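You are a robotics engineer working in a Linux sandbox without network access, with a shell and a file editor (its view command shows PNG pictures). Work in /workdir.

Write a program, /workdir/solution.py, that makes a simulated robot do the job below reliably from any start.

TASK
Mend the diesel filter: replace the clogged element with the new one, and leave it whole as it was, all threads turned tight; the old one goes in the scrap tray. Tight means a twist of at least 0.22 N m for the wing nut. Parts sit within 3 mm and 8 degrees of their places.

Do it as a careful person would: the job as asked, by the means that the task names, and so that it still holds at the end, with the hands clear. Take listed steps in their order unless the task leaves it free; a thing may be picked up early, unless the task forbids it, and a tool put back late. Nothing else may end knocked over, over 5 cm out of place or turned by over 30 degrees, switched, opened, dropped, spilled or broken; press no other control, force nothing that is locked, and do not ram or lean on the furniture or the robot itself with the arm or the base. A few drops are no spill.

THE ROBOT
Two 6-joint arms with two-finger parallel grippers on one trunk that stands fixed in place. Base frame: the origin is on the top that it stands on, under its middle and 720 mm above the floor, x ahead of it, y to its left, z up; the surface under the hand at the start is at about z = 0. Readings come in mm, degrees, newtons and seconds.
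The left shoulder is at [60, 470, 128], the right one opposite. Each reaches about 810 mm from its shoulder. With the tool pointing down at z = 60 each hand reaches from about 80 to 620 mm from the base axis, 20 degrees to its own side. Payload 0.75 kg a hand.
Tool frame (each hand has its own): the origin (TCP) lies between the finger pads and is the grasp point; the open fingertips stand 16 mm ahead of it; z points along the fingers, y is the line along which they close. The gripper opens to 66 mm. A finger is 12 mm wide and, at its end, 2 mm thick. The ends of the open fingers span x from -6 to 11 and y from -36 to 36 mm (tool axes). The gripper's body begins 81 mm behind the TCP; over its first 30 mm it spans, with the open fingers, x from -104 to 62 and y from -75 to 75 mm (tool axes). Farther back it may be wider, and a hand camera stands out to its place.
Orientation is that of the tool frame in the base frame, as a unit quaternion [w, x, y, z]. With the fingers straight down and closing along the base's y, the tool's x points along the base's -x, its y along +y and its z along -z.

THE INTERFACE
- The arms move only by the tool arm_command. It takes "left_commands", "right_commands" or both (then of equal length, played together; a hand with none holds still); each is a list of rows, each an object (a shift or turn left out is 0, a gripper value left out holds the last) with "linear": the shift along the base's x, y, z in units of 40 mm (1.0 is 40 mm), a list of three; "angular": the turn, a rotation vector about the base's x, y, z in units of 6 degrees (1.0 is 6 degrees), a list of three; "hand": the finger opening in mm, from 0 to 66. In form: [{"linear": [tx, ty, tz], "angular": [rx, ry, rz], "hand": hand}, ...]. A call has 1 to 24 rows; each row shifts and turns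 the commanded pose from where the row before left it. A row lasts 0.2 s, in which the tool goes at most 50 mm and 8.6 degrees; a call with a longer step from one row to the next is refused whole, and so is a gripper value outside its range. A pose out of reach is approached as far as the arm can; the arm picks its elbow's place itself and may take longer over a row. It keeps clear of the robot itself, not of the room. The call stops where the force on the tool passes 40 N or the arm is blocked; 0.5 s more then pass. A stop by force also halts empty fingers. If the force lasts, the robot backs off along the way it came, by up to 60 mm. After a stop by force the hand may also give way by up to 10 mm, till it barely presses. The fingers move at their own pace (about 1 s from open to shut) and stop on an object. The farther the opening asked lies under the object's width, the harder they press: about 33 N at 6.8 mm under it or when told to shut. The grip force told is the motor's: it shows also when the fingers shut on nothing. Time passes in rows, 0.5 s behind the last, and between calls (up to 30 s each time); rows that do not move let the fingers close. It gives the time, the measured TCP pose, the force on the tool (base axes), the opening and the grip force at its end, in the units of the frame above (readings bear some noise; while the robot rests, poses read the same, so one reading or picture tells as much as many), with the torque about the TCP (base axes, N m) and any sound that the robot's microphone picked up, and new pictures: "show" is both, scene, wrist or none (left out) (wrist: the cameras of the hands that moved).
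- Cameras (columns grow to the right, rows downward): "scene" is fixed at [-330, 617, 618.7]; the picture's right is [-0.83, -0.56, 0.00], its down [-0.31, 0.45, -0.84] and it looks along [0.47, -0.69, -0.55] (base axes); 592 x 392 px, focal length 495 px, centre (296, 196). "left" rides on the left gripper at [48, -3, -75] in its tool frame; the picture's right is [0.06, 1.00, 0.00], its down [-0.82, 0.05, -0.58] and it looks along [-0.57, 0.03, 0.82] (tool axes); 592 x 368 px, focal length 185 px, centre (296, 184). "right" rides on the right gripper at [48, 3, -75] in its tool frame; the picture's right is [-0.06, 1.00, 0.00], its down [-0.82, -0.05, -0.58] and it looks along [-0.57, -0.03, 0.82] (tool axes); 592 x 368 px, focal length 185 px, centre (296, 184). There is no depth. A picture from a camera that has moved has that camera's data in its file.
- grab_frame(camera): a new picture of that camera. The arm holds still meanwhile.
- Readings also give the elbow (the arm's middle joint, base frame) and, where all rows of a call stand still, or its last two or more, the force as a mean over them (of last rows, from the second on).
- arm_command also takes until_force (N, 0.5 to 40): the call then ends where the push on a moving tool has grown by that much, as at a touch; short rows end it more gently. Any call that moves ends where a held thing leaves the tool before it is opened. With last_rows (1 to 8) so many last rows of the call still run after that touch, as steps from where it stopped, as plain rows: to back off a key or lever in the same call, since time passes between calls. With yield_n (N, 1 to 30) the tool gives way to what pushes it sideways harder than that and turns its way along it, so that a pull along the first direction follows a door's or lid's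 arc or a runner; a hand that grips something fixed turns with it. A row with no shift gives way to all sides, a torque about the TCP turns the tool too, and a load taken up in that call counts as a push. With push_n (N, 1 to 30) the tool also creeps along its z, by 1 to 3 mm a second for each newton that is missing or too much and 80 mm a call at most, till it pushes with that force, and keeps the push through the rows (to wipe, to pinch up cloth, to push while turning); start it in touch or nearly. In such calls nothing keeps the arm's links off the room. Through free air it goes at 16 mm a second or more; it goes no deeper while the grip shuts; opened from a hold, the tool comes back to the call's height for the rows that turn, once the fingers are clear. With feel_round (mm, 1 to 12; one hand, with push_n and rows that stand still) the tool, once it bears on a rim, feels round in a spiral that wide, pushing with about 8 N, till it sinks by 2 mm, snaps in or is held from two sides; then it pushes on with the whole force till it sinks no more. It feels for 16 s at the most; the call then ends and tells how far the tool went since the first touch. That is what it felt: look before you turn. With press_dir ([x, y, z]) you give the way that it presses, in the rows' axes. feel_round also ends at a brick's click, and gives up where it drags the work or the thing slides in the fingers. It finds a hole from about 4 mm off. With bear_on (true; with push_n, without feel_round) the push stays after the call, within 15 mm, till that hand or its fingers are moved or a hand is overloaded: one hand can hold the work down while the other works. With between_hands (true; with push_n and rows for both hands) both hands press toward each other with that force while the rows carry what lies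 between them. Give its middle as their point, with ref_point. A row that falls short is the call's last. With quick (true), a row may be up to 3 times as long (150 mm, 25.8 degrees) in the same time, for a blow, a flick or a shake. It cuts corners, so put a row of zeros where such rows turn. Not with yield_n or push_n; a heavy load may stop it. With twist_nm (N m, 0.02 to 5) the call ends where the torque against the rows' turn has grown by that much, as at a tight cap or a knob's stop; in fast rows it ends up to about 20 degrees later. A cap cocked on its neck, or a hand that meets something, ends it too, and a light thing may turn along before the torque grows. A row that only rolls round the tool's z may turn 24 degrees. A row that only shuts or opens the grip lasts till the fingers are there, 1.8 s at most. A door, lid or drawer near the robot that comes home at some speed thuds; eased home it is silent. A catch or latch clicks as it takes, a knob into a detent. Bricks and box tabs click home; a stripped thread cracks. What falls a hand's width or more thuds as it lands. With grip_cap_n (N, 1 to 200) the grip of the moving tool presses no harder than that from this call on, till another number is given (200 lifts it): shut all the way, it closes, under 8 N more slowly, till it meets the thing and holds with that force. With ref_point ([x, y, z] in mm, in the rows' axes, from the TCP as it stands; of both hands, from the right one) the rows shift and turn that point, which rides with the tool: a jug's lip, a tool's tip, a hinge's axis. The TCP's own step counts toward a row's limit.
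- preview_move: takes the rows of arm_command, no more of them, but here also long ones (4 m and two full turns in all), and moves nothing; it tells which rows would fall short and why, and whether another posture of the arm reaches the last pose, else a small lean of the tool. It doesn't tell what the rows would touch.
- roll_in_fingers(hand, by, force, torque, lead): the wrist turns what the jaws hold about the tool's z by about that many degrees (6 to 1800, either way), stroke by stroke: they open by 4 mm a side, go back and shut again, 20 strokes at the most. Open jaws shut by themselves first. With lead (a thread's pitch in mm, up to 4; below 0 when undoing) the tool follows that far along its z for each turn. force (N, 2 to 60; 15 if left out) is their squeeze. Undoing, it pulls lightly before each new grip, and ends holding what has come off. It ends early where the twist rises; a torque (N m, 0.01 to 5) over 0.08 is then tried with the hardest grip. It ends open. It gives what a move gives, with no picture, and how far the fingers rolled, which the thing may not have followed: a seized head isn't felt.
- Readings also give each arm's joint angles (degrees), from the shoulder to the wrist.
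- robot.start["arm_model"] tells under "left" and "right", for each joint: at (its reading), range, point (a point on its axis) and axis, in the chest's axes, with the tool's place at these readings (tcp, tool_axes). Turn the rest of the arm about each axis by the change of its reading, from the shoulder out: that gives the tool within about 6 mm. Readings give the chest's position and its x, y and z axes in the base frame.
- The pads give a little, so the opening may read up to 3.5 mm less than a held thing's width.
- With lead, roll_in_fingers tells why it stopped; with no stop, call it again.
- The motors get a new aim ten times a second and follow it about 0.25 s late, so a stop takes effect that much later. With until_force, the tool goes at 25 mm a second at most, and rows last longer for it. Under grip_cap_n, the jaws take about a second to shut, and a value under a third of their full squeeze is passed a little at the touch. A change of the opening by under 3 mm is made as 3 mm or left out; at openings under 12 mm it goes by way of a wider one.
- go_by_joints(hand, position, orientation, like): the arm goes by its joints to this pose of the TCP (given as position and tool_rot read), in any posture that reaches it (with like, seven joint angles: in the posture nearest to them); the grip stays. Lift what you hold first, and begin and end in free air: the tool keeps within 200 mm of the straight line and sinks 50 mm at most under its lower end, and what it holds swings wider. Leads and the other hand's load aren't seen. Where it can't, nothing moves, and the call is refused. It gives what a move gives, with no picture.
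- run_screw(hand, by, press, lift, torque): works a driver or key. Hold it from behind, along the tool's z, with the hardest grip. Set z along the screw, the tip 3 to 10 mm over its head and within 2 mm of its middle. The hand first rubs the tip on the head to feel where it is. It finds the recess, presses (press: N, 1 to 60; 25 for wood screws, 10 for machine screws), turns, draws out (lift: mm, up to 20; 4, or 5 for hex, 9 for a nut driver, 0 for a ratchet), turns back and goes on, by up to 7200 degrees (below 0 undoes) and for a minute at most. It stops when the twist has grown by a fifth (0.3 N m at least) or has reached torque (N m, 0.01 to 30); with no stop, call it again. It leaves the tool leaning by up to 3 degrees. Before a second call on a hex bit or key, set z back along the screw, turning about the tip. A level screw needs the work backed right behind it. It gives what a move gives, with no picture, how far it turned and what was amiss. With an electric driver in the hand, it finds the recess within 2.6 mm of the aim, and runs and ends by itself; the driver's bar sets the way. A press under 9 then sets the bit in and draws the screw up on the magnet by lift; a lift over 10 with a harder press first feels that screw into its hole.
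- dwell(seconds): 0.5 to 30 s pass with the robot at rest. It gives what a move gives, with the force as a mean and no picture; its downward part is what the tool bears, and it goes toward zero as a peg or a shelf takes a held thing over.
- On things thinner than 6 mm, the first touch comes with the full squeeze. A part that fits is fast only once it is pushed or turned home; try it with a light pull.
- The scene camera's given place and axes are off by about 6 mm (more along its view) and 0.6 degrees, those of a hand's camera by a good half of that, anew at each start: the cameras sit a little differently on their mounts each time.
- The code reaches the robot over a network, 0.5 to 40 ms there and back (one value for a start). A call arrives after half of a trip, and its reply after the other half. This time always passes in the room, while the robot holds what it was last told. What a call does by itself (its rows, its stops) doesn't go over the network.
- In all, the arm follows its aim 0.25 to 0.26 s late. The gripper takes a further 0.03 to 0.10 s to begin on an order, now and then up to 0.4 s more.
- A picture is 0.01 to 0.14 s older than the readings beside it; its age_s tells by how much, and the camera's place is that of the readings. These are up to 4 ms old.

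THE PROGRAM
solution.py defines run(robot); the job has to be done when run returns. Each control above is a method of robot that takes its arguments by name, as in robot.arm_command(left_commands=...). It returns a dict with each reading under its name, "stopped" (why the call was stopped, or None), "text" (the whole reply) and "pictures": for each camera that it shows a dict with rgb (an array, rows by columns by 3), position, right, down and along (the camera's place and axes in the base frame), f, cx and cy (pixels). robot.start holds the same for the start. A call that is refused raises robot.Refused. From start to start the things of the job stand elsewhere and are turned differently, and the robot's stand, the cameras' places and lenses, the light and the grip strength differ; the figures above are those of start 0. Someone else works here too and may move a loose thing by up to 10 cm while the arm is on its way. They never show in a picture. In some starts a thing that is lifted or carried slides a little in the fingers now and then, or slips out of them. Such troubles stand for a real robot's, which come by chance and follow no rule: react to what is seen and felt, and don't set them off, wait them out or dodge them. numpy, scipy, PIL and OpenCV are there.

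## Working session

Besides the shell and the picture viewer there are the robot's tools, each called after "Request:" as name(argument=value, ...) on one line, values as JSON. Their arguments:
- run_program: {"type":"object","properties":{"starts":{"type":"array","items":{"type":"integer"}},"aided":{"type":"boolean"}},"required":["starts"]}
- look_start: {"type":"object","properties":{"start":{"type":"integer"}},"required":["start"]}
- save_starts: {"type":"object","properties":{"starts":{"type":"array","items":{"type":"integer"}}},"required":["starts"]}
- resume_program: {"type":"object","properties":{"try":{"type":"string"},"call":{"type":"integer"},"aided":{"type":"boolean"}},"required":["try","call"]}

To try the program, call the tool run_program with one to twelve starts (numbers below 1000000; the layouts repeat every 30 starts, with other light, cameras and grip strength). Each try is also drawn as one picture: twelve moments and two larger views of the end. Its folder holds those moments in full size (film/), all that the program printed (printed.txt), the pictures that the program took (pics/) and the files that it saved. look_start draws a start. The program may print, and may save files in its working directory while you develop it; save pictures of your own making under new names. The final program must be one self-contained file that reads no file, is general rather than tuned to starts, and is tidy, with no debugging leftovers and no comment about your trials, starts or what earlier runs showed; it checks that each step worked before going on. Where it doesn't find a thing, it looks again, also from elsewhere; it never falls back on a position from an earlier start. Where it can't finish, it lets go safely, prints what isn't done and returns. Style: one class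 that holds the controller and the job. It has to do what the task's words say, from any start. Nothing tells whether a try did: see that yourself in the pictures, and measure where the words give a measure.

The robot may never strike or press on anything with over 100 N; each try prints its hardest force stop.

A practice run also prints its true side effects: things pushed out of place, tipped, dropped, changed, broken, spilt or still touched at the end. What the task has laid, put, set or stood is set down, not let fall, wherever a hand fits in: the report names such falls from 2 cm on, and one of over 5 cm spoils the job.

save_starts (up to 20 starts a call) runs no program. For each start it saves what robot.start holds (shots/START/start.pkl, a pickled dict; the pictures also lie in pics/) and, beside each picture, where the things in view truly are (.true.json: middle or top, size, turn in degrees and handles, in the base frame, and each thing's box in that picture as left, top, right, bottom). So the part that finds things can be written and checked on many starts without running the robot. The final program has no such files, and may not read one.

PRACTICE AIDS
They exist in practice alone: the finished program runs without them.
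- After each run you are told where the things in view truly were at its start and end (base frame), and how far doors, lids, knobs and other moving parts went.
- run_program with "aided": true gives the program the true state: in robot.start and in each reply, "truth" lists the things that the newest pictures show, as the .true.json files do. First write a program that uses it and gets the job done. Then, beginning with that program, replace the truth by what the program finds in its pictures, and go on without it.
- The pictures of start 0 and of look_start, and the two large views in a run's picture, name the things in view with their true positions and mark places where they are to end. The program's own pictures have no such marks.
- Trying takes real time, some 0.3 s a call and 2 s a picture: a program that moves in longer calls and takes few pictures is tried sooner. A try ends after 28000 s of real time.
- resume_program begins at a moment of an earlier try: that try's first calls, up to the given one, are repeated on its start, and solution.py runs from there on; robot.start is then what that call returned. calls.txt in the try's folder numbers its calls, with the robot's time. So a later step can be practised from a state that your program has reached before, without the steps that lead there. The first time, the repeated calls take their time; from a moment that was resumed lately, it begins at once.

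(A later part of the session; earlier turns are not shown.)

```bash
cd /workdir; cat src/50_find.py src/55_plan.py
```

```text
    # ------------------------------------------------------------------ finding the things

    def outline(self, part, view, foot, axis=UP):
        """The edges that a part shows with its foot at a point, each with the image that has them."""
        def ring(z, radius, span, count=16):
            return self.ring(view, foot + z * axis, radius, axis, span, count)

        colour = self.colour(view)
        if part.name == 'washer':
            copper = self.tint(view, 'copper')
            return [(copper, ring(3, 11.9, (80, 180))), (copper, ring(0, 11.9, (0, 80))),
                    (-copper, ring(3, 4.8, (0, 80), 8))]
        if part.name == 'wing nut':
            return [(colour, ring(10, 7.9, (115, 180), 10)), (colour, ring(0, 7.9, (0, 60), 10)),
                    (colour, ring(10, 7.9, (0, 60), 6)), (colour, ring(10, 4.7, (0, 180), 16))]
        if part.name == 'cover':
            green = self.tint(view, 'green')
            return [(green, ring(0, 28.9, (0, 55), 20)), (green, self.flanks(view, foot, 28.9, 8, 70, axis)),
                    (green, ring(84, 26.2, (130, 180), 8)), (colour, ring(84, 26, (0, 75))),
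                    (colour, ring(94, 9, (0, 70), 8)), (colour, ring(94, 4.5, (0, 180), 10))]
        if part.name == 'spring':
            return [(colour, ring(18.5, 8.1, (90, 180))), (colour, ring(0.5, 8.1, (0, 70), 10)),
                    (colour, self.flanks(view, foot, 8.2, 2, 17, axis, 8))]
        return [(colour, ring(60, 22.4, (70, 180), 24)), (colour, ring(60, 5.3, (0, 180))),
                (colour, ring(0, 22.4, (0, 50)))]

    def side_outline(self, part, view, foot, axis, roll):
        """The edges that a part shows when it lies with its foot at a point, and points of its body."""
        def end(z, radius, facing, count=12):
            whole = facing * axis @ (view.position - foot - z * axis) > 0
            return self.ring(view, foot + z * axis, radius, axis, (0, 180 if whole else 80), count)

        body = foot + np.linspace(0.1, 0.95, 6)[:, None] * part.height * axis
        if part.name == 'spring':
            return ([self.ring(view, foot + z * axis, 7, axis, (0, 60), 6) for z in np.linspace(1, 18, 7)]
                    + [self.flanks(view, foot, radius, 1, 18, axis, 6) for radius in (9, 12)]), body
        if part.name == 'wing nut':
            across = from_vector(roll * axis) @ np.cross(UP, axis)
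            wings = [foot + WING @ [side * across, axis] for side in (-1, 1)]
            contours = [(wing[:-1] + share * np.diff(wing, axis=0), np.diff(wing, axis=0))
                        for wing in wings for share in (0.2, 0.5, 0.8)]
            body = [body[1], body[2]] + [(wing[k] + wing[-1 - k]) / 2 for wing in wings for k in (0, 1, 2)]
            return contours + [end(0, 7.9, -1, 6), end(10, 7.9, 1, 6)], np.array(body)
        if part.name == 'washer':
            return [end(0, 11.9, -1), end(3, 11.9, 1)], self.ring(view, body[3], 10, axis, (0, 90), 6)[0]
        if part.name == 'cover':
            return [end(0, 28.9, -1), self.flanks(view, foot, 28.9, 4, 74, axis), end(84, 26, 1), end(94, 9, 1, 6),
                    self.flanks(view, foot, 9, 87, 92, axis, 3)], body
        return [end(0, 22.4, -1, 16), end(60, 22.4, 1, 16), self.flanks(view, foot, 21.5, 5, 55, axis)], body

    def likeness(self, part, views, corner, scale, size, ground):
        """Plan of how much each spot looks like the part standing upright on a level."""
        circles = {
            'washer': [(3, 11.9, 0.4), (3, 4.8, 0.25)],
            'wing nut': [(10, 7.9, 0.3), (10, 4.7, 0.35)],
            'cover': [(84, 26, 0.3), (94, 9, 0.15), (94, 4.5, 0.1)],
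            'spring': [(19, 8.0, 0.5), (19, 6.2, 0.5)],
        }.get(part.name, [(60, 22.3, 0.7), (60, 5.3, 0.3)])
        fields = {z: self.edge_field(views, corner, scale, size, ground + z) for z in {z for z, _, _ in circles}}
        score = sum(share * self.match_circle(fields[z], r / scale) for z, r, share in circles)
        if part.tint:
            top, radius, _ = circles[0]
            tinted = self.stack(views, lambda view: self.purity(view, part.tint), corner, scale, size, ground + top)[0]
            score += (1 - sum(share for _, _, share in circles)) * self.disc_mean(tinted, radius / scale)
        return score

    def spot_part(self, part, views, around, reach):
        """The likeliest place of an upright part near a point, and its likeness."""
        scale = 0.7 if part.height < 50 else 1.4
        half = int((reach + part.radius + 5) / scale)
        corner, size = around[:2] - scale * half, (2 * half + 1, 2 * half + 1)
        score = self.likeness(part, views, corner, scale, size, around[2])
        spots = corner + scale * np.dstack(np.meshgrid(np.arange(size[0]), np.arange(size[1])))
        score[np.linalg.norm(spots - around[:2], axis=2) > reach] = 0
        spot, likeness = self.peak(score, corner, scale)
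        return np.r_[spot, around[2]], likeness

    def seat_likeness(self, part, view):
        """How much a view shows a part on its seat; of the spring, only the sides of its top stand out there."""
        foot = np.r_[self.stud, part.seat]
        if part.name != 'spring':
            return self.spot_part(part, [view], foot, 4)[1]
        rim = self.ring(view, foot + 18.5 * UP, 8.1, UP, (60, 150), 20)
        return self.match_outline(view, [rim], np.array([np.r_[0.6 * offset, 0] for offset in SPIRAL]))[0].max()

    def spot_lying(self, part, views, around, reach):
        """The likeliest pose of a part that lies on a level near a point; the washer may also lean on an edge."""
        close = reach < 20
        step, spacing = (1.2, 6) if close else (2.6, 15)
        ticks = np.arange(-(reach // step), reach // step + 1) * step
        shifts, found = np.array([(x, y, 0) for x in ticks for y in ticks]), []
        stances = {'wing nut': [(90, 0), (90, -17), (90, 17)], 'washer': [(90, 0), (60, 0), (35, 0)]}.get(part.name, [(90, 0)])
        for tilt, roll in stances if close else stances[:1]:
            for heading in range(0, 360 if tilt < 90 or part.name in ('wing nut', 'cover') else 180, spacing):
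                axis, total, count = turn('z', heading) @ turn('y', tilt) @ UP, 0, 0
                foot = around + part.girth * np.hypot(*axis[:2]) * UP - part.height / 2 * axis * [1, 1, 0]
                for view in views:
                    contours, body = self.side_outline(part, view, foot, axis, roll)
                    score, seen = self.match_outline(view, contours, shifts)
                    pixels = self.project(view, body + shifts[:, None])
                    if part.tint:
                        score = 0.65 * score + 0.35 * seen * self.sample(self.purity(view, part.tint), pixels).mean(1)
                    elif part.name == 'spring':     # red lettering is as ribbed as its coils
                        score -= seen * self.sample(self.purity(view, 'red'), pixels).mean(1)
                    total, count = total + score, count + seen
                score = total / np.maximum(count, 0.5 * count + min(1, len(views) / 2))
                found.append(Record(odds=score.max() / part.lies, foot=foot + shifts[score.argmax()], axis=axis))
        return max(found, key=lambda pose: pose.odds)

    def spot_pose(self, part, views, around, reach, levels):
        """The likeliest pose of a part that stands or lies near a point; from odds of 1 on, the views show it so."""
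        found = []
        for level in levels:
            foot, likeness = self.spot_part(part, views, np.r_[around[:2], level], 1.2 * reach)
            found.append(Record(odds=likeness / part.stands, foot=foot, axis=UP, middle=foot[:2], level=level))
            pose = self.spot_lying(part, views, np.r_[around[:2], level], reach)
            found.append(Record(middle=(pose.foot + part.height / 2 * pose.axis)[:2], level=level, **vars(pose)))
        return max(found, key=lambda pose: pose.odds)

    def spot_slide(self, view, part):
        """The swing and the shift, in the tool's frame, by which a held part has most likely slid."""
        shifts, found = np.array([(x, 0, z) for x in np.arange(-12, 12.1, 0.8) for z in range(-4, 25)]), []
        for angle in range(-44, 45, 2):
            rot = view.tool_rot @ turn('y', angle)
            outline = self.outline(part, view, view.tcp + rot @ part.held_foot, rot @ part.held_axis)
            score = self.match_outline(view, [contour for _, contour in outline], shifts @ view.tool_rot.T)[0]
            score -= 0.002 * abs(angle) + 0.004 * np.linalg.norm(shifts, axis=1)
            found.append((score.max(), angle, shifts[score.argmax()]))
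        return max(found, key=lambda slide: slide[0])[1:]

    def fit_part(self, part, views, foot, rise=0.01):
        """The foot of an upright part, from a guess within a millimetre or two across and the given rise."""
        return self.fit_outline(views, lambda view, foot: self.outline(part, view, foot), foot, [2, 2, rise], (3, 2, 2))[0]

    def fit_held(self, view, part):
        """Foot and axis, in the tool's frame, of the part in the fingers, and the share of its edges seen."""
        def held(numbers):
            swing = turn('y', numbers[3])
            return numbers[:3] + swing @ part.held_foot, swing @ part.held_axis

        def outline(_, numbers):
            foot, axis = held(numbers)
            return self.outline(part, view, view.tcp + view.tool_rot @ foot, view.tool_rot @ axis)

        numbers, share = self.fit_outline([view], outline, np.zeros(4), [1.5, 0.3, 0.7, 1.5], (5, 3, 2))
        return (*held(numbers), share)

    def fit_stud(self, views, guess):
        """The stud's place, from the inner edge of the cup's rim, and the share of that edge seen."""
        def rim(view, xy):
            return [(-self.tint(view, 'light'), self.ring(view, np.r_[xy, 46], 30.1, span=(0, 85), count=40))]

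        return self.fit_outline(views, rim, guess, [3, 3], (3, 2, 2))

    def spot_filter(self, views, around, reach):
        """The stud's likeliest place near a point, by the green cover or else by the cup's rim, and its likeness."""
        scale, half = 2.0, int(reach / 2 + 20)
        corner, size = around - scale * half, (2 * half + 1, 2 * half + 1)
        if self.parts['cover'].mounted:
            green = [self.stack(views, lambda view: self.purity(view, 'green'), corner, scale, size, z)[0] for z in (60, 90, 120)]
            score = self.disc_mean(np.mean(green, 0), 13)
        else:
            field = self.edge_field(views, corner, scale, size, 46)
            score = self.match_circle(field, 30.1 / scale) + self.match_circle(field, 34 / scale)
        spot, likeness = self.peak(score, corner, scale)
        stud, share = max((self.fit_stud(views, spot + 3 * offset) for offset in SPIRAL), key=lambda fit: fit[1])
        return (stud if share > 0.3 else spot), likeness

    def spot_tray(self, views, corner, size):
        """Middle and yaw of the scrap tray, from its rim and its floor, and its likeness."""
        scale = 2.5
        levels = [(self.edge_field(views, corner, scale, [int(side / scale) for side in size], z), half)
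                  for z, half in ((35, (72.5, 57.5)), (3, (70.5, 55.5)))]
        along, one = np.linspace(-0.85, 0.85, 60), np.ones(60)
        points = np.concatenate([np.column_stack(side) for side in ((along, one), (along, -one), (one, along), (-one, along))])
        normals = np.repeat([np.pi / 2, np.pi / 2, 0, 0], 60)
        found = []
        for yaw in range(0, 180, 3):
            score = sum(self.match_shape(field, points * half @ turn('z', yaw)[:2, :2].T / scale, normals + np.radians(yaw))
                        for field, half in levels)
            found.append((*self.peak(score / 2, corner, scale), yaw))
        middle, likeness, yaw = max(found, key=lambda entry: entry[1])
        return Record(middle=middle, yaw=yaw), likeness

    def wing_direction(self, views, foot):
        """Heading of the wings of the nut that stands upright with its foot at a point, and how clearly."""
        headings = np.radians(np.arange(180.0))
        along = np.stack([np.cos(headings), np.sin(headings), 0 * headings], 1)
        spots = np.array([(side * r, z) for side in (-1, 1) for r, z in ((13, 13), (16, 16), (19, 18), (20, 20))])
        points = foot + along[:, None] * spots[:, :1] + UP * spots[:, 1:]
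        brass = np.mean([self.sample(self.purity(view, 'brass'), self.project(view, points)) for view in views], 0)
        score = np.sqrt(brass[:, :4].mean(1) * brass[:, 4:].mean(1))
        swing = np.sum(np.maximum(0, score - 0.7 * score.max() - 0.3 * score.min()) * np.exp(2j * headings))
        return np.degrees(np.angle(swing)) / 2, score.max() - score.min()

    # ------------------------------------------------------------------ room for the hands and the parts

    def agreement(self, corner, scale, size, z):
        """Plan of how well views from different places agree that the surface lies at height z."""
        patterns, scores = [], []
        for view in self.survey:
            seen = cv2.erode(self.plan(view, self.clear_of_fingers(view), corner, scale, size, z), np.ones((7, 7))) > 250
            flat = np.log(self.plan(view, cv2.GaussianBlur(self.tint(view, 'light'), (0, 0), 0.7), corner, scale, size, z) + 0.08)
            pattern = cv2.GaussianBlur(flat, (0, 0), 0.8) - cv2.GaussianBlur(flat, (0, 0), 2.5)
            pattern /= np.sqrt(cv2.GaussianBlur(pattern ** 2, (0, 0), 2.5) + 2e-5)
            energy = cv2.GaussianBlur(pattern ** 2, (0, 0), 5)
            scores += [cv2.GaussianBlur(pattern * seen * other, (0, 0), 5) / np.sqrt(energy * other_energy + 1e-4)
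                       for position, other, other_energy in patterns if np.linalg.norm(position - view.position) > 60]
            patterns.append((view.position, pattern * seen, energy))
        return np.sort(scores, 0)[-2:].mean(0)

    def tray_depth(self, spots):
        """How far inside the scrap tray's rim some spots lie."""
        return ([75, 60] - np.abs((spots - self.tray.middle) @ turn('z', self.tray.yaw)[:2, :2])).min(-1)

    def map_ground(self):
        """Map how far each spot is from anything but bare table, and how tall unknown things may be.

        They are taken to rise away from the known ground; ahead of the robot they may also have upright sides.
        """
        corner, scale, size = np.array([-160.0, -420.0]), 2.0, (360, 420)
        table, raised = (self.agreement(corner, scale, size, z) for z in (0, 9))
        spots = corner + scale * np.dstack(np.meshgrid(np.arange(size[0]), np.arange(size[1])))
        in_tray = self.tray_depth(spots) > -5
        wood = self.stack(self.survey, lambda view: self.purity(view, 'wood'), corner, scale, size, 9)[0]
        board = self.disc_mean(self.disc_mean(wood > 0.5, 10) > 0.8, 12) > 0.01
        bare = (self.disc_mean((table > 0.55) & (table > raised), 7) > 0.5) & ~in_tray & ~board
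        low = bare | in_tray | board | (raised > 0.6)
        for middle, radius, _ in self.obstacles() + self.bulk():
            low |= np.linalg.norm(spots - middle, axis=2) < radius + 25
        unknown = cv2.dilate(np.uint8((self.disc_mean(low, 12) < 0.5) & (spots[..., 0] > 290)), np.ones((25, 41)))
        ahead = unknown * cv2.dilate(scale * np.cumsum(unknown, axis=1, dtype=np.float32), np.ones((31, 1)))
        depth = np.maximum(ahead, scale * cv2.distanceTransform(np.uint8(~low), cv2.DIST_L2, 5))
        self.ground = Record(corner=corner, scale=scale, spots=spots, tall=np.minimum(280, 2 * depth),
                             room=scale * cv2.distanceTransform(np.pad(np.uint8(bare), 1), cv2.DIST_L2, 5)[1:-1, 1:-1])

    def on_ground(self, layer, spots):
        """What a layer of the ground map holds at some spots."""
        return self.sample(layer, (np.reshape(spots, (1, -1, 2)) - self.ground.corner) / self.ground.scale)[0]

    def levels(self, spot):
        """The heights at which a part may have come to rest near a spot: tray, table, boards and the cup's foot."""
        if self.tray_depth(spot) > 0:
            return [4]
        if self.on_ground(self.ground.room, spot)[0] > 25:
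            return [0]
        return [0, 9, 13] if np.linalg.norm(spot - self.stud) < 65 else [0, 9]

    def obstacles(self, but=None):
        """Upright cylinders, as middle, radius and top, round the feet of the mast and the arms, and the things."""
        things = [(np.zeros(2), 50, 90), (self.stud, 5, STUD_TOP), (self.stud, 35, 48)]
        things += [(arm.points[1, :2], radius, top) for arm in self.arms.values() for radius, top in ((105, 70), (65, 200))]
        return things + [(self.stud if part.mounted else part.foot[:2], part.radius, part.foot[2] + part.height)
                         for part in self.parts.values() if part is not but]

    def bulk(self):
        """Cylinders round the filter and its plate into which only the fingers may go."""
        return [(self.stud, 32, 160), (self.stud, 80, 40)]

    def taken(self, spot, part):
        """Whether a spot of the table belongs to something other than this part."""
        return (self.on_ground(self.ground.tall, spot)[0] > 80
                or any(np.linalg.norm(spot - middle) < radius + 3 for middle, radius, _ in self.obstacles(part)))

    @staticmethod
    def hull(opening):
        """Points round the fingers, and points round the camera, the body and the wrist, in the tool's frame."""
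        fingers = [(x * (8 + 0.2 * back), y * (opening / 2 + 3 + 0.4 * back), 16 - back)
                   for back in (0, 9, 18, 27, 50, 75) for x in (-1, 0, 1) for y in (-1, 1)]
        camera = [(x, y, -62) for x in (25, 48, 70) for y in (-25, 0, 25)]
        body = [(x, y, -81) for x in (-104, -62, -20, 20, 62) for y in (-75, -38, 0, 38, 75) if abs(x) < 30 or abs(y) < 50]
        wrist = [(x, y, z) for x in (-45, 45) for y in (-35, 0, 35) for z in (-140, -190)]
        return np.array(fingers), np.array(camera + body + wrist + [(-150, y, -110) for y in (-35, 0, 35)])

    def rooms(self, position, rot, part=None):
        """The room, up to 40 mm, that a hand at a pose has from each thing but the part it is after."""
        rooms = []
        for points, grace, more in zip(self.hull(part.opening if part else 66), (15, -5), ([], self.bulk())):
            points = position + points @ rot.T
            (x, y, z), spots = points.T, points[:, :2]
            tall, free = self.on_ground(self.ground.tall, spots), self.on_ground(self.ground.room, spots)
            gaps = [(free + grace, 40), (np.abs(self.tray_depth(spots)) - 2, 35)]
            gaps += [(np.linalg.norm(spots - middle, axis=1) - radius, top) for middle, radius, top in self.obstacles(part) + more]
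            rooms += [np.where(tall > 15, (z - tall) / 2, 40).min(), np.hypot(x - np.clip(x, -MAST_LEAN * z, 0), y).min() - 24]
            rooms += [np.maximum(gap, 2 * (z - top)).min() for gap, top in gaps]
        return np.minimum(40, rooms)

    def clearance(self, position, rot, part=None):
        return self.rooms(position, rot, part).min()

    def clear_above(self, position, rot, part):
        """The lowest place from a position upward at which a hand has room."""
        places = position + np.arange(0, 120, 6)[:, None] * UP
        return max(places, key=lambda place: min(8, round(self.clearance(place, rot, part))))

    def eased(self, hand, position, rot):
        """A pose without its lean, if that is steep and the arm reaches there without it."""
        yaw, swing = self.yaw_and_swing(hand, position, rot)
        steep = np.linalg.norm(swing) > 20 and self.stretch(hand, position, DOWN) < WRIST_REACH
        return position, pointing_down(yaw) if steep else rot

    def route(self, hand, goal):
        """Poses on the way to a pose: straight, or through the free room in front of the shoulder if that is safer."""
        here, load = self.pose(hand), self.arms[hand].load
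        start, end = self.eased(hand, *here), self.eased(hand, *goal)
        ways = [self.line(hand, start, end)]
        for rot in (start[1], end[1]):
            via = np.array([170, SIDE[hand] * 220, end[0][2]]), rot
            ways.append(self.line(hand, start, via) + self.line(hand, via, end))
        way = max(ways, key=lambda way: min([25] + [self.clearance(*pose, load) for pose in way]) + 4 * (way is ways[0]))
        before = [] if start[1] is here[1] else self.line(hand, here, start)
        return before + way + ([] if end[1] is goal[1] else self.line(hand, end, goal))

    def homeward(self, hand, position):
        """Level direction from a place to the free room in front of a hand's shoulder."""
        way = np.array([200, SIDE[hand] * 250]) - position[:2]
        return way / max(15, np.linalg.norm(way))

    @staticmethod
    def carry_height(part):
        """Height of the TCP at which a held part clears the stud, also after sliding in the fingers."""
        return max(TRAVEL, STUD_TOP + 24 + part.grip)

    @staticmethod
    def grip_position(part, foot, axis, rot):
        """Where the TCP has to be for the pads to take a part, and whether the fingertips should feel for its ground."""
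        held, ground = foot + part.hold * axis, foot[2] - part.girth * np.hypot(*axis[:2])
        least = 16 + (6 * abs(rot[2, 0]) + ground - held[2]) / -rot[2, 2]
        return held - max(least, part.grip - part.hold) * rot[:, 2], least > part.grip - part.hold - 2.5 or part.height < 5

    def awkwardness(self, hand, part, position, rot):
        """The cost of a hand's coming to a pose: for want of room, for strain, and for earlier tries of it."""
        over = np.r_[position[:2], self.carry_height(part)]
        offset = abs(self.yaw_and_swing(hand, position, rot)[0] - self.heading(hand, position))
        strain = max(self.strain(hand, over, rot), self.strain(hand, position, rot), offset - 160)
        way = self.line(hand, (np.r_[self.stud, over[2]], pointing_down(self.heading(hand, self.stud))), (over, rot), 1000)
        rooms = np.min([self.rooms(*pose, part) for pose in [(position, rot), ((position + over) / 2, rot)] + way[::-4]], 0)
        tries = sum(np.linalg.norm(position - place) < 12 and np.linalg.norm(to_vector(rot @ axes.T)) < 20
                    for place, axes in self.tried)
        return 4 * np.linalg.norm(40 - rooms) + 10 * max(0, 5 - rooms.min()) + 0.15 * offset + 20 * strain + 100 * tries

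    def best_yaw(self, hand, part, foot, lean, only=None):
        """The yaw, of all or of those given, at which a hand best has an upright part at a place, and its cost."""
        yaws = only or self.heading(hand, foot) + np.arange(-150, 151, 15)
        rots = [pointing_down(yaw, lean) for yaw in yaws]
        costs = [self.awkwardness(hand, part, self.grip_position(part, foot, UP, rot)[0], rot) for rot in rots]
        return yaws[np.argmin(costs)], min(costs)

    def parking_spot(self, hand, part, lean):
        """A spot of bare table, with room all round, where a hand can stand a part: cost, foot and yaw."""
        spots, room = self.ground.spots[::6, ::6].reshape(-1, 2), self.ground.room[::6, ::6].ravel()
        for middle, radius, top in self.obstacles(part) + self.bulk():
            wide = 45 if max(top, part.height) > 50 and top < 100 else 15
            room = np.minimum(room, np.linalg.norm(spots - middle, axis=1) - radius - wide)
        if part.height > 50:
            room = np.minimum(room, np.linalg.norm(spots - self.tray.middle, axis=1) - 75)
        reach = np.linalg.norm(spots - self.arms[hand].points[1, :2], axis=1)
        costs = (0.4 * np.linalg.norm(spots - self.stud, axis=1) + 3 * np.maximum(0, 55 - room) + 12 * np.maximum(0, 36 - room)
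                 + 3 * np.maximum(0, 230 - reach) + np.maximum(0, reach - 400) + np.maximum(0, 60 - spots[:, 0]))
        costs[(room < 22) | (reach < 180) | (reach > 490)] = np.inf
        best = np.inf, None, None
        for _ in range(20):
            if costs.min() < best[0]:
                foot = np.r_[spots[costs.argmin()], 0]
                yaw, cost = self.best_yaw(hand, part, foot, lean)
                best = min(best, (costs.min() + cost, foot, yaw), key=lambda entry: entry[0])
                costs[np.linalg.norm(spots - foot[:2], axis=1) < 20] = np.inf
        return best

    def plan_grip(self, hand, part):
        """The tool's axes with which a hand takes a part that stands loose so as to get it over the stud, and the cost."""
        wings = [part.yaw, part.yaw + 180] if part.name == 'wing nut' else None
        lean = 0 if wings else max(self.lean_for(hand, np.r_[xy, self.carry_height(part)]) for xy in (self.stud, part.foot[:2]))
        yaw, cost = self.best_yaw(hand, part, part.foot, lean, wings)
        return pointing_down(yaw, lean), cost

    def plan_rescue(self, part):
        """The best grip on a part that lies or stands awkwardly: cost, hand, tool axes, and the part's foot and axis.

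        A lying part is taken aslant where there is room, so that leaning the hand the other way stands it up.
        """
        poses, plans = [(part.foot, part.axis)], []
        if upright(part):
            yaws = part.yaw + np.arange(0, 360, 180 if part.name == 'wing nut' else 20)
        else:
            yaws = np.degrees(np.arctan2(part.axis[1], part.axis[0])) + np.array([0, 180])
            if part.name not in ('wing nut', 'cover'):
                poses.append((part.foot + part.height * part.axis, -part.axis))
        for hand, yaw, lean, (foot, axis) in product(SIDE, yaws, LEANS, poses):
            rot = pointing_down(yaw, lean)
            tilt = excess_lean(upright_lean(axis @ rot))
            cost = self.awkwardness(hand, part, self.grip_position(part, foot, axis, rot)[0], rot)
            cost += (3 * tilt + 4 * abs(lean) * axis[2] if tilt < RIGHTS_ITSELF else 200 + abs(lean))
            plans.append((cost + 40 * (hand != self.nearer_hand(self.stud)), hand, rot, foot, axis))
        return min(plans, key=lambda plan: plan[0])
```

```bash
cd /workdir; sed -n 1,310p src/60_job.py
```

```text
    # ------------------------------------------------------------------ handling

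    def stand_by(self, hand):
        """Put a hand out of the other's way."""
        end = np.array([235, SIDE[hand] * 335, 295]), DOWN
        if self.ground is None:
            return self.move(hand, *end, step=35)
        self.rise(hand, TRAVEL + 15)
        self.follow(hand, self.route(hand, end))

    def travel(self, hand, place, rot, opening=None):
        """Up to where the hand and its load clear everything, and across to a place."""
        if self.active not in (None, hand):
            self.stand_by(self.active)
        self.active, load = hand, self.arms[hand].load
        z = TRAVEL if load is None else self.carry_height(load)
        self.rise(hand, z)
        self.take_aim(hand)
        self.follow(hand, self.route(hand, (np.r_[place[:2], z], rot)), opening=opening)

    def look_round(self, hand, place, z=np.inf):
        """Views of a place from several sides, from the travelling height or as far down toward z as there is room."""
        views, heading, load = [], self.heading(hand, place), self.arms[hand].load
        for offset in (-110, 0, 110):
            rot = pointing_down(heading + offset)
            position = np.r_[place[:2], TRAVEL if load is None else self.carry_height(load)] - 8 * rot[:, 0]
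            for _ in range(30):
                if self.strain(hand, position, rot) > 0 or self.clearance(position, rot, load) < 12:
                    position[:2] += 15 * self.homeward(hand, position)
            self.travel(hand, position, rot, 66 if load is None else None)
            while position[2] - 12 > z and self.clearance(position - 12 * UP, rot) > 12:
                position[2] -= 12
            self.move(hand, position, rot, step=20)
            views.append(self.look(hand))
            self.follow_cover(views[-1])
        return views

    def follow_cover(self, view):
        """Keep track of the parked cover, which is tall enough to be in a hand's way; tells whether it has moved."""
        cover = self.parts['cover']
        if cover.mounted or cover.fell or cover is self.arms[view.hand].load:
            return False
        foot, likeness = self.spot_part(cover, [view], cover.foot, 110)
        moved = likeness > 0.62 and np.linalg.norm(foot - cover.foot) > 12
        if moved:
            cover.foot = foot
        return moved

    def find_stud(self, hand):
        """Measure the stud's place afresh from above it, following the filter if it has moved; gives the view."""
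        rot = self.arms[hand].goal[1]
        for least_share in (0.5, 0.35, 0.35):
            view = self.look(hand)
            if self.arms[hand].load is not None:
                self.check_hold(hand, view)
            stud, share = self.fit_stud([view], self.stud)
            if share >= least_share:
                self.stud = stud
                return view
            self.stud = self.spot_filter(self.look_round(hand, self.stud), self.stud, 120)[0]
            self.travel(hand, self.stud, rot)
        raise Trouble('the filter does not show')

    def find_tray(self, hand):
        """Check the scrap tray's place from above it, and look round if it has moved; tells whether it has."""
        views, before = [self.look(hand)], self.tray.middle
        for _ in range(3):
            tray, likeness = self.spot_tray(views, before - 220, (440, 440))
            moved = np.linalg.norm(tray.middle - before) > 12
            if likeness > 0.37 and (len(views) > 1 or not moved):
                self.tray = tray
                return moved
            views += self.look_round(hand, tray.middle if likeness > 0.37 else before)
        raise Trouble('the scrap tray does not show')

    def adopt(self, part, views, pose):
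        """Take the pose at which the views show a loose part as its own."""
        part.foot, part.axis = pose.foot, pose.axis
        if upright(pose):
            part.foot = self.fit_part(part, views, pose.foot)
            if part.name == 'wing nut':
                part.yaw = self.wing_direction(views, part.foot)[0] - 90

    def sight(self, hand, part, rot):
        """Look at a loose part from just above it: it has to stand there, unless a search has just shown that."""
        self.move(hand, self.clear_above(part.foot + (part.height + 55) * UP, rot, part), rot, step=15)
        views = [self.look(hand)]
        pose = self.spot_pose(part, views, part.foot, 7, [part.foot[2]])
        if pose.odds > 1 and upright(pose):
            self.adopt(part, views, pose)
        elif not part.just_found:
            raise Mishap('the %s does not stand where it should' % part.name)

    def doubt(self, part, pose):
        """Odds against a pose: the first survey already showed the like of a small part there, or grips there failed."""
        before = self.spot_pose(part, self.survey, pose.middle, 2, [pose.level]).odds if pose.level + part.height < 50 else 0
        return 1.5 * max(0, before - 0.35) + 0.2 * sum(np.linalg.norm(place[:2] - pose.middle) < 25 for place, _ in self.tried)

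    def guesses(self, part, views, place):
        """Poses round a place at which far views may show a part, the likeliest first."""
        spots = place + 48 * np.mgrid[-3:4, -3:4].reshape(2, -1).T
        poses = [self.spot_pose(part, views, spot, 24, self.levels(spot)[:2]) for spot in spots]
        poses = [pose for pose in poses if not self.taken(pose.middle, part)]
        for name, levels in (('cover', (124, 134)), ('old element', [100]), ('new element', [100])):
            if self.parts[name].mounted and part.height < 50 and np.linalg.norm(place - self.stud) < 150:
                poses.append(self.spot_pose(part, views, self.stud, 24, levels))
                break
        poses = [pose for pose in poses if pose.odds > 0.65]
        for pose in poses:
            pose.odds += 0.25 * (self.on_ground(self.ground.room, pose.middle)[0] > 3) - self.doubt(part, pose)
        return sorted((pose for pose in poses if pose.odds > 0.6), key=lambda pose: -pose.odds)

    def search(self, part):
        """Find a loose part, first round the place where it last was and then all over the table."""
        last, checked, best = part.foot[:2], [], (0, None, None)
        places = np.array(list(product((40, 190, 340), (-330, -165, 0, 165, 330))))
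        for count, place in enumerate([last, *places[np.argsort(np.linalg.norm(places - last, axis=1))]]):
            for guess in self.guesses(part, self.look_round(self.nearer_hand(place), place), place)[:4]:
                if best[0] < 1.2 and all(np.linalg.norm(guess.middle - spot) > 12 for spot in checked):
                    checked.append(guess.middle)
                    views = self.look_round(self.nearer_hand(guess.middle), guess.middle, guess.level + part.height + 45)
                    levels = [guess.level] if guess.level > 9 else self.levels(guess.middle)
                    pose = self.spot_pose(part, views, guess.middle, 14, levels)
                    best = max(best, (min(1.5, pose.odds) - self.doubt(part, pose), views, pose), key=lambda entry: entry[0])
            if best[0] > max(0.85, 1.1 - 0.04 * count):
                part.just_found = True
                return self.adopt(part, *best[1:])
        raise Trouble('the %s does not show' % part.name)

    def grasp(self, hand, part, rot):
        """Come down round a part and shut the fingers on it."""
        position, grounded = self.grip_position(part, part.foot, part.axis, rot)
        top = part.foot[2] + part.height * part.axis[2] + part.girth * np.hypot(*part.axis[:2])
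        hover = np.r_[position[:2], max(position[2] + 6, top + 22)]
        self.tried.append((position, rot))
        part.just_found = False
        self.poise(hand, hover if part.mounted else self.clear_above(hover, rot, part), rot)
        if grounded and not part.mounted:
            self.sink(hand, position[2] + 5, stride=10)
            if self.sink(hand, position[2] - 6):
                self.relax(hand)
        elif self.sink(hand, position[2], stride=15):
            raise Mishap('the fingers met something beside the %s' % part.name)
        self.shut_on(hand, part)
        self.tried.pop()

    def relax(self, hand):
        """Stop pressing down, but stay where the hand rests."""
        position = self.pose(hand)[0]
        self.move(hand, position + 0.4 * UP, self.arms[hand].goal[1])
        if self.pose(hand)[0][2] > position[2] + 1.2:
            self.sink(hand, position[2] + 0.4)

    def shut_on(self, hand, part):
        self.set_fingers(hand, 0)
        least = part.width if upright(part) else min(part.width, 2 * part.girth)
        if not least - 3 < self.width(hand) < part.width + 3:
            raise Mishap('the fingers did not shut on the %s' % part.name)
        position, rot = self.pose(hand)
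        part.held_foot, part.held_axis = (part.foot - position) @ rot * [1, 0, 1], part.axis @ rot * [1, 0, 1]
        part.held_width, self.arms[hand].load = self.width(hand), part

    def let_go(self, hand):
        """Stop pressing and open the fingers round the part that they hold."""
        part = self.arms[hand].load
        self.relax(hand)
        part.foot, part.axis, part.fell, self.arms[hand].load = self.held_point(hand), UP, False, None
        self.set_fingers(hand, part.opening)

    def check_hold(self, hand, view):
        """Measure how the part sits in the fingers; it is a mishap if it has swung far."""
        part = self.arms[hand].load
        lean = upright_lean(part.held_axis)
        if excess_lean(lean):
            return
        angle, shift = self.spot_slide(view, part) if part.height > 50 else (0, 0)
        if abs(angle) > 4 or np.linalg.norm(shift) > 4:
            part.held_foot, part.held_axis = shift + turn('y', angle) @ part.held_foot, turn('y', angle) @ part.held_axis
        foot, axis, share = self.fit_held(view, part)
        if share > 0.45:
            part.held_foot = foot
            if part.height > 50 or axis @ part.held_axis < np.cos(np.radians(3)):
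                part.held_axis = axis
        if abs(upright_lean(part.held_axis) - lean) > 8:
            raise Mishap('the %s has swung in the fingers' % part.name)

    def held_pose(self, part, rot, foot, slant=(0, 0)):
        """The tool's pose, near the given axes, that has the held part's foot at a point and its axis up."""
        rot = from_vector(np.degrees(np.cross(rot @ part.held_axis, np.r_[slant, 1]))) @ rot
        return foot - rot @ part.held_foot, rot

    def held_point(self, hand, up=0.0):
        """The point of the held part's axis that lies so far over its foot."""
        part, (position, rot) = self.arms[hand].load, self.pose(hand)
        return position + rot @ (part.held_foot + up * part.held_axis)

    def lower(self, hand, height, stride=1.0):
        """Lower the held part's foot to a height, or until it rests; tells whether it rests."""
        return self.sink(hand, self.pose(hand)[0][2] - self.held_point(hand)[2] + height, stride)

    def resting_rot(self, part, yaw):
        """The tool's axes that put the held part down: upright if the hand can lean so far, else flat."""
        lean = upright_lean(part.held_axis)
        if excess_lean(lean) > RIGHTS_ITSELF:
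            lean -= 90 * np.sign(lean)
        return pointing_down(yaw, np.clip(lean, LEANS[0], LEANS[-1]))

    def set_down(self, hand, place, yaw):
        """Put the held part down on the surface at a place, and see that it stands there."""
        part = self.arms[hand].load
        self.travel(hand, place, self.resting_rot(part, yaw))
        view = self.look(hand)
        self.check_hold(hand, view)
        rot = self.resting_rot(part, yaw)
        aslant = rot @ part.held_axis * [1, 1, 0]
        position = place + part.girth * np.linalg.norm(aslant) * UP - part.height / 2 * aslant - rot @ part.held_foot
        if self.follow_cover(view) and self.clearance(position, rot, part) < 15:
            raise Mishap('the cover has been put in the way')
        self.move(hand, self.clear_above(position + 25 * UP, rot, part), rot, step=20)
        if not self.sink(hand, position[2] + 6, stride=10):
            self.sink(hand, position[2] - 14)
        self.let_go(hand)
        part.foot = np.r_[part.foot[:2] + part.height / 2 * aslant[:2], place[2]]
        self.rise(hand, part.foot[2] + part.height + 40)
        self.sight(hand, part, self.eased(hand, position, rot)[1])

    def fetch(self, hand, part):
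        """Pick up a part that stands loose, looking for it on the way."""
        for _ in range(2):
            rot = self.plan_grip(hand, part)[0]
            self.travel(hand, part.foot, rot, part.opening)
            if not self.follow_cover(self.look(hand)):
                break
        self.sight(hand, part, rot)
        if part.name == 'wing nut':
            rot = pointing_down(self.yaw(hand) + wrap(part.yaw - self.yaw(hand), 180))
        self.grasp(hand, part, rot)

    # ------------------------------------------------------------------ parts on the stud

    def stud_lean(self, hand, part):
        """The lean that a hand needs to hold a part over the stud."""
        return 0.0 if part.name == 'wing nut' else self.lean_for(hand, np.r_[self.stud, self.carry_height(part)])

    def stud_rot(self, hand, lean):
        return pointing_down(self.heading(hand, self.stud), lean)

    def inspect(self, hand, part):
        """Look whether a part is on the stud; tells whether it also is down on its seat."""
        self.travel(hand, self.stud, self.stud_rot(hand, self.lean_for(hand, np.r_[self.stud, TRAVEL])))
        views = [self.find_stud(hand)]
        foot = np.r_[self.stud, part.seat]
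        if self.seat_likeness(part, views[0]) < part.sits:
            views += self.look_round(hand, self.stud)
        part.mounted = np.median([self.seat_likeness(part, view) for view in views]) >= part.sits
        if part.mounted and part.name == 'cover':
            height = self.fit_part(part, views, foot, rise=4)[2]
            foot[2] = height if height > part.seat + 4 else part.seat
        if part.mounted:
            part.foot, part.axis = foot, UP
        return part.mounted and foot[2] == part.seat

    def take_off(self, hand, part):
        """Take hold of a part that is on the stud."""
        rot = self.stud_rot(hand, self.stud_lean(hand, part))
        self.travel(hand, self.stud, rot, part.opening)
        self.find_stud(hand)
        part.foot = np.r_[self.stud, part.foot[2]]
        self.grasp(hand, part, rot)

    def find_tip(self, hand, rot):
        """Bring the held part's hole onto the stud's tip, feeling for it in a spiral."""
        part = self.arms[hand].load
        self.travel(hand, self.stud, rot)
        self.find_stud(hand)
        if part.gate < STUD_TOP:
            self.poise(hand, *self.held_pose(part, rot, np.r_[self.stud, STUD_TOP + 4]), within=1.0)
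            if self.lower(hand, part.gate + 14, stride=20):
                raise Mishap('the %s does not go over the element' % part.name)
        for offset in SPIRAL[:14]:
            self.poise(hand, *self.held_pose(part, rot, np.r_[self.stud + offset, part.gate + 5]), drop=5)
            if not self.lower(hand, part.gate - 6) or part.name == 'wing nut':
                return
            self.check_hold(hand, self.look(hand))
            if self.held_point(hand)[2] > part.gate + 4:
                break
            self.rise(hand, self.pose(hand)[0][2] + 6)
        raise Mishap('the %s does not go over the stud' % part.name)

    def slide_home(self, hand, rot):
        """Lower a part that is on the stud to its seat; where it catches, swing its other end in a spiral."""
        part, hole = self.arms[hand].load, STUD_TOP - self.arms[hand].load.gate
        xy = self.held_point(hand, hole)[:2]
        for offset in SPIRAL[1:12]:
            if not self.lower(hand, part.seat + 10, stride=12):
                self.lower(hand, part.seat - 8)
            if self.held_point(hand)[2] > part.seat + 3.5:
                self.check_hold(hand, self.look(hand))
            height = self.held_point(hand)[2]
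            if height < part.seat + 3.5:
                return
            self.rise(hand, self.pose(hand)[0][2] + 4)
            slant = offset / part.height * (part.height > 50)
            foot = np.r_[xy - hole * slant + 0.5 * offset * (part.height < 50), height + 3]
            self.poise(hand, *self.held_pose(part, rot, foot, slant), drop=2, within=0.6)
        raise Mishap('the %s does not go down to its seat' % part.name)

    # ------------------------------------------------------------------ the wing nut

    def nut_yaws(self, hand):
```

```bash
cd /workdir; sed -n 311,620p src/60_job.py
```

```text
        """The half turn in which the gripper's long side stays away from the mast."""
        return -SIDE[hand] * 10 - 90, -SIDE[hand] * 10 + 90

    def reach_nut(self, hand, least_yaw):
        """Bring the open hand over the nut on the stud; gives the yaw, from the least one on, that takes its wings."""
        nut, (low, high), views = self.parts['wing nut'], self.nut_yaws(hand), []
        for yaw in (low + 15, high - 15):
            self.travel(hand, self.stud, pointing_down(yaw), nut.opening)
            views.append(self.find_stud(hand))
        nut.foot[:2] = self.stud
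        yaw = least_yaw + (self.wing_direction(views, nut.foot)[0] - 90 - least_yaw) % 180
        self.travel(hand, self.stud, pointing_down(yaw))
        return yaw

    def grip_nut(self, hand, yaw):
        """Take the nut on the stud by the ends of its wings, near a yaw; gives the yaw."""
        nut = self.parts['wing nut']
        self.arms[hand].load = None
        self.set_fingers(hand, nut.opening)
        if abs(yaw - self.yaw(hand)) > 5:
            self.roll(hand, yaw - self.yaw(hand))
        view = self.find_stud(hand)
        nut.foot[:2] = self.stud
        heading, clearness = self.wing_direction([view], nut.foot)
        error = wrap(heading - 90 - yaw, 180)
        if clearness > 0.3 and abs(error) > 25:
            raise Mishap('the wing nut has not turned with the fingers')
        if clearness > 0.3 and abs(error) > 6:
            yaw += error
            self.roll(hand, error)
        self.poise(hand, nut.foot + nut.grip * UP, pointing_down(yaw), drop=5, within=0.5)
        self.shut_on(hand, nut)
        return yaw

    def turn_nut(self, hand, angle):
        climb = angle / 360 * PITCH
        self.roll(hand, angle, climb)
        self.parts['wing nut'].foot[2] += climb

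    def nut_is_free(self, hand):
        """Pull lightly: a nut that is off its thread comes up."""
        position, rot = self.pose(hand)
        self.move(hand, position + 2 * UP, rot, step=1.0)
        for _ in range(6):
            if self.now[hand + '_force'][2] < -7:
                break
            if self.pose(hand)[0][2] > position[2] + 3.5:
                return True
            self.glide(hand, 1.2 * UP)
        self.move(hand, position, rot, step=1.5)
        return False

    def twist(self, hand):
        """Torque against a clockwise turn, the wrist's own friction included."""
        return self.now[hand + '_ft_torque'][2]

    def unscrew_nut(self, hand):
        """Turn the nut off its thread, half a turn at a time; it ends in the fingers."""
        nut, (low, high) = self.parts['wing nut'], self.nut_yaws(hand)
        yaw = self.reach_nut(hand, low - 20)
        for _ in range(14):
            self.turn_nut(hand, high - self.grip_nut(hand, yaw))
            yaw = self.yaw(hand) - 180
            if nut.foot[2] > nut.seat + 5.1 and self.nut_is_free(hand):
                return
        raise Trouble('the wing nut does not come off')

    def start_nut(self, hand):
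        """Set the nut on the stud and turn it till a light pull shows that it has taken the thread."""
        nut = self.parts['wing nut']
        self.fetch(hand, nut)
        for _ in range(4):
            self.find_tip(hand, pointing_down(self.nut_yaws(hand)[1]))
            self.roll(hand, -180)
            if not self.nut_is_free(hand):
                nut.foot, nut.mounted = np.r_[self.stud, nut.gate - 0.5], True
                return
        raise Mishap('the wing nut does not take the thread')

    def tighten_nut(self, hand, yaw):
        """Turn the nut down, in ever smaller steps as the twist grows, until it is tight."""
        nut, low = self.parts['wing nut'], self.nut_yaws(hand)[0]
        friction, twist = [], 0.0
        for _ in range(14):
            left, slipping = self.grip_nut(hand, yaw) - low, False
            while left > 1 and not slipping:
                running = nut.foot[2] > nut.seat + 1.7 and twist < 0.1
                angle = min(left, 45 if running else np.clip((TIGHTEN_TO - twist) / 0.025, 2.5, 10))
                self.turn_nut(hand, -angle)
                left -= angle
                reading = self.twist(hand)
                friction += [reading] * int(running)
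                twist = max(twist - 0.03, reading - min(0.1, np.median(friction or [0.1])))
                slipping = self.width(hand) < nut.held_width - 0.8
                if twist >= (TIGHT + 0.03 if slipping else TIGHTEN_TO):
                    self.roll(hand, 2)
                    return self.let_go(hand)
            yaw = low + 20 + (self.yaw(hand) - low - 20) % 180
        raise Trouble('the wing nut does not get tight')

    # ------------------------------------------------------------------ the job

    def survey_table(self, lift, twist):
        """Look over the table with both hands, so much higher and turned, and calibrate them by the pictures."""
        for hand, side in SIDE.items():
            for x, y, z, yaw, pitch, roll in ((170, 160, 270, 0, 0, 0), (170, 70, 215, 65, 0, 0), (150, 50, 215, 0, 0, -14),
                                              (170, 70, 215, -65, 0, 0), (60, 210, 240, -120, 0, 0), (110, 280, 215, -170, 0, 0),
                                              (100, 240, 210, 0, 18, 0), (190, 260, 190, -20, 0, 8)):
                rot = turn('x', side * roll) @ turn('z', side * (yaw + twist)) @ turn('y', pitch) @ DOWN
                try:
                    self.move(hand, [x, side * y, z + lift], rot, step=35)
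                except Mishap:
                    self.take_aim(hand)
                self.add_to_survey(self.look(hand))
            self.stand_by(hand)
            self.set_white(hand)
        return self.calibrate()

    def find_things(self):
        """Find the filter, the new element and the scrap tray, and map the room between them."""
        element, corner, size = self.parts['new element'], np.array([-80.0, -420.0]), (450, 840)
        for hand in SIDE:
            self.guess_aim(hand)
            self.stand_by(hand)
            self.take_aim(hand)
        for lift, twist in ((0, 0), (20, 15), (10, -15)):
            misfit = self.survey_table(lift, twist)
            self.stud, filter_likeness = self.spot_filter(self.survey, np.array([190, 0]), 160)
            self.tray, tray_likeness = self.spot_tray(self.survey, corner, size)
            spot, likeness = self.peak(self.likeness(element, self.survey, corner, 1.5, (300, 560), 9), corner, 1.5)
            if misfit < 1 and filter_likeness > 0.5 and tray_likeness > 0.37 and likeness > 0.4:
                for part in self.parts.values():
                    part.foot = np.r_[self.stud, part.seat] if part.mounted else np.r_[spot, 9]
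                return self.map_ground()
        raise Trouble('the filter, the new element or the scrap tray does not show')

    def nearer_hand(self, place):
        return min(SIDE, key=lambda hand: np.linalg.norm(place[:2] - self.arms[hand].points[1, :2]))

    def hand_for(self, part):
        """The hand that reaches both a part and the stud with less strain."""
        places = [np.r_[xy, self.carry_height(part)] for xy in (part.foot[:2], self.stud)]
        return min(SIDE, key=lambda hand: sum(max(0, self.stretch(hand, place, DOWN) - 480) ** 2 for place in places))

    def plan_parking(self, part):
        """The hand that takes a part off the filter, and the place and the yaw to stand it at."""
        plans = []
        for hand in SIDE:
            lean = self.lean_for(hand, np.r_[self.stud, self.carry_height(part)])
            if lean == 0 or part.name == 'cover' or hand == self.nearer_hand(self.stud):
                cost, foot, yaw = self.parking_spot(hand, part, self.stud_lean(hand, part))
                cost += 3 * lean + 15 * (hand != self.active) + 40 * (hand != self.nearer_hand(self.stud))
                plans.append((cost, hand, foot, yaw))
        cost, *plan = min(plans, key=lambda plan: plan[0])
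        if np.isinf(cost):
            raise Trouble('there is no room for the %s' % part.name)
        return plan

    def get(self, hand, part):
        """Take a part from the stud or from where it stands, and lift it clear."""
        if not part.mounted:
            self.fetch(hand, part)
        elif part.name == 'wing nut':
            self.unscrew_nut(hand)
        else:
            self.take_off(hand, part)
        part.mounted = False
        self.rise(hand, self.carry_height(part), step=8)

    def strip(self, part):
        """Take a part off the filter and stand it on the table."""
        if part.mounted:
            hand, place, yaw = self.plan_parking(part)
            self.get(hand, part)
            self.set_down(hand, place, yaw)

    def scrap(self, part):
        """Stand the old element in the middle of the scrap tray."""
        hand = self.nearer_hand(self.tray.middle)
        if part.mounted or part.fell or self.tray_depth(part.foot[:2]) < part.radius:
            self.get(hand, part)
            for _ in range(3):
                place = np.r_[self.tray.middle, 4]
                yaw = self.best_yaw(hand, part, place, upright_lean(part.held_axis))[0]
                self.travel(hand, place, self.resting_rot(part, yaw))
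                if not self.find_tray(hand):
                    break
            self.set_down(hand, place, yaw)
        self.travel(hand, part.foot, pointing_down(self.best_yaw(hand, part, part.foot, 0)[0]))
        self.find_tray(hand)
        if self.tray_depth(part.foot[:2]) < part.radius:
            raise Mishap('the old element is not in the scrap tray')

    def mount(self, part):
        """Put a part on the stud, down on its seat."""
        if part.mounted and part.foot[2] == part.seat and not part.fell:
            return
        hand = self.hand_for(part)
        self.get(hand, part)
        rot = self.stud_rot(hand, upright_lean(part.held_axis))
        self.find_tip(hand, rot)
        self.slide_home(hand, rot)
        self.let_go(hand)
        if not self.inspect(hand, part):
            raise Mishap('the %s is not on its seat' % part.name)

    def fasten(self, nut):
        """Screw the wing nut on, tight."""
        hand = self.hand_for(nut)
        if nut.mounted:
            yaw = self.reach_nut(hand, self.nut_yaws(hand)[0] + 20)
        else:
            self.start_nut(hand)
            yaw = self.yaw(hand) + 180
        self.tighten_nut(hand, yaw)
        if not self.inspect(hand, nut):
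            raise Mishap('the wing nut is not on its seat')

    def empty_hand(self, hand):
        """Put whatever a hand holds on the table; a part that is on the stud stays there."""
        part = self.arms[hand].load
        if part is None:
            self.set_fingers(hand, min(66, self.width(hand) + 15))
        elif part.mounted:
            self.let_go(hand)
        else:
            lean = upright_lean(part.held_axis)
            if excess_lean(lean) > RIGHTS_ITSELF:
                lean = -lean  # it will lie, and needs room for the slanted grip that stands it up
            _, foot, yaw = self.parking_spot(hand, part, np.clip(lean, LEANS[0], LEANS[-1]))
            if foot is None:
                raise Trouble('there is no room for the %s' % part.name)
            self.set_down(hand, foot, yaw)

    def handy(self, part):
        """Whether a loose part stands clear of the filter, where the hand that needs it can take it at ease."""
        clear = np.linalg.norm(part.foot[:2] - self.stud) > (100 if part.height > 50 else 45)
        return clear and upright(part) and self.plan_grip(self.hand_for(part), part)[1] < 300

    def rescue(self, part):
        """Take a part that lies, or stands awkwardly, to a free spot of the table."""
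        cost, hand, rot, part.foot, part.axis = self.plan_rescue(part)
        if cost > 1200:
            raise Trouble('no hand can get at the %s' % part.name)
        self.travel(hand, self.grip_position(part, part.foot, part.axis, rot)[0], rot, part.opening)
        self.grasp(hand, part, rot)
        self.rise(hand, self.carry_height(part), step=8)
        self.empty_hand(hand)

    def recover(self, part):
        """After a mishap: put down a part that is still held, or find where it has got to and stand it up."""
        hand = self.active
        if self.arms[hand].load is not None:
            return self.empty_hand(hand)
        self.set_fingers(hand, part.opening)
        if part.mounted or np.linalg.norm(part.foot[:2] - self.stud) < 30:
            was_mounted, height = part.mounted, part.foot[2]
            self.inspect(hand, part)
            if part.mounted and part.name == 'wing nut':
                part.foot[2] = height if was_mounted else part.gate
        if not part.mounted:
            self.search(part)
            if not self.handy(part):
                self.rescue(part)

    def persist(self, step, part):
        """Do a step, and take it up again after each mishap."""
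        self.tried = []
        for attempt in range(14):
            try:
                if attempt:
                    self.recover(part)
                return step(part)
            except Mishap as mishap:
                print('Trying again: %s.' % mishap)
        raise Trouble('the %s could not be handled' % part.name)

    def withdraw(self):
        """End with the fingers empty and the hands clear of the work."""
        for _ in range(3):
            try:
                if self.active is not None:
                    self.empty_hand(self.active)
                    self.stand_by(self.active)
                return
            except Trouble as trouble:
                print('While withdrawing: %s.' % trouble)

    def run(self):
        steps = [(self.strip, name, 'take off the ' + name) for name in ('wing nut', 'washer', 'cover', 'spring')]
        steps += [(self.scrap, 'old element', 'put the old element in the scrap tray')]
        steps += [(self.mount, name, 'put on the ' + name) for name in ('new element', 'spring', 'cover', 'washer')]
        steps += [(self.fasten, 'wing nut', 'screw the wing nut tight')]
        try:
            self.find_things()
            while steps:
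                self.persist(steps[0][0], self.parts[steps[0][1]])
                steps.pop(0)
            print('The filter is mended and the old element is in the scrap tray.')
        except Exception as trouble:
            print('Stopped: %s. Not done: %s.' % (trouble, '; '.join(words for _, _, words in steps)))
        self.withdraw()


def run(robot):
    FilterJob(robot).run()
```

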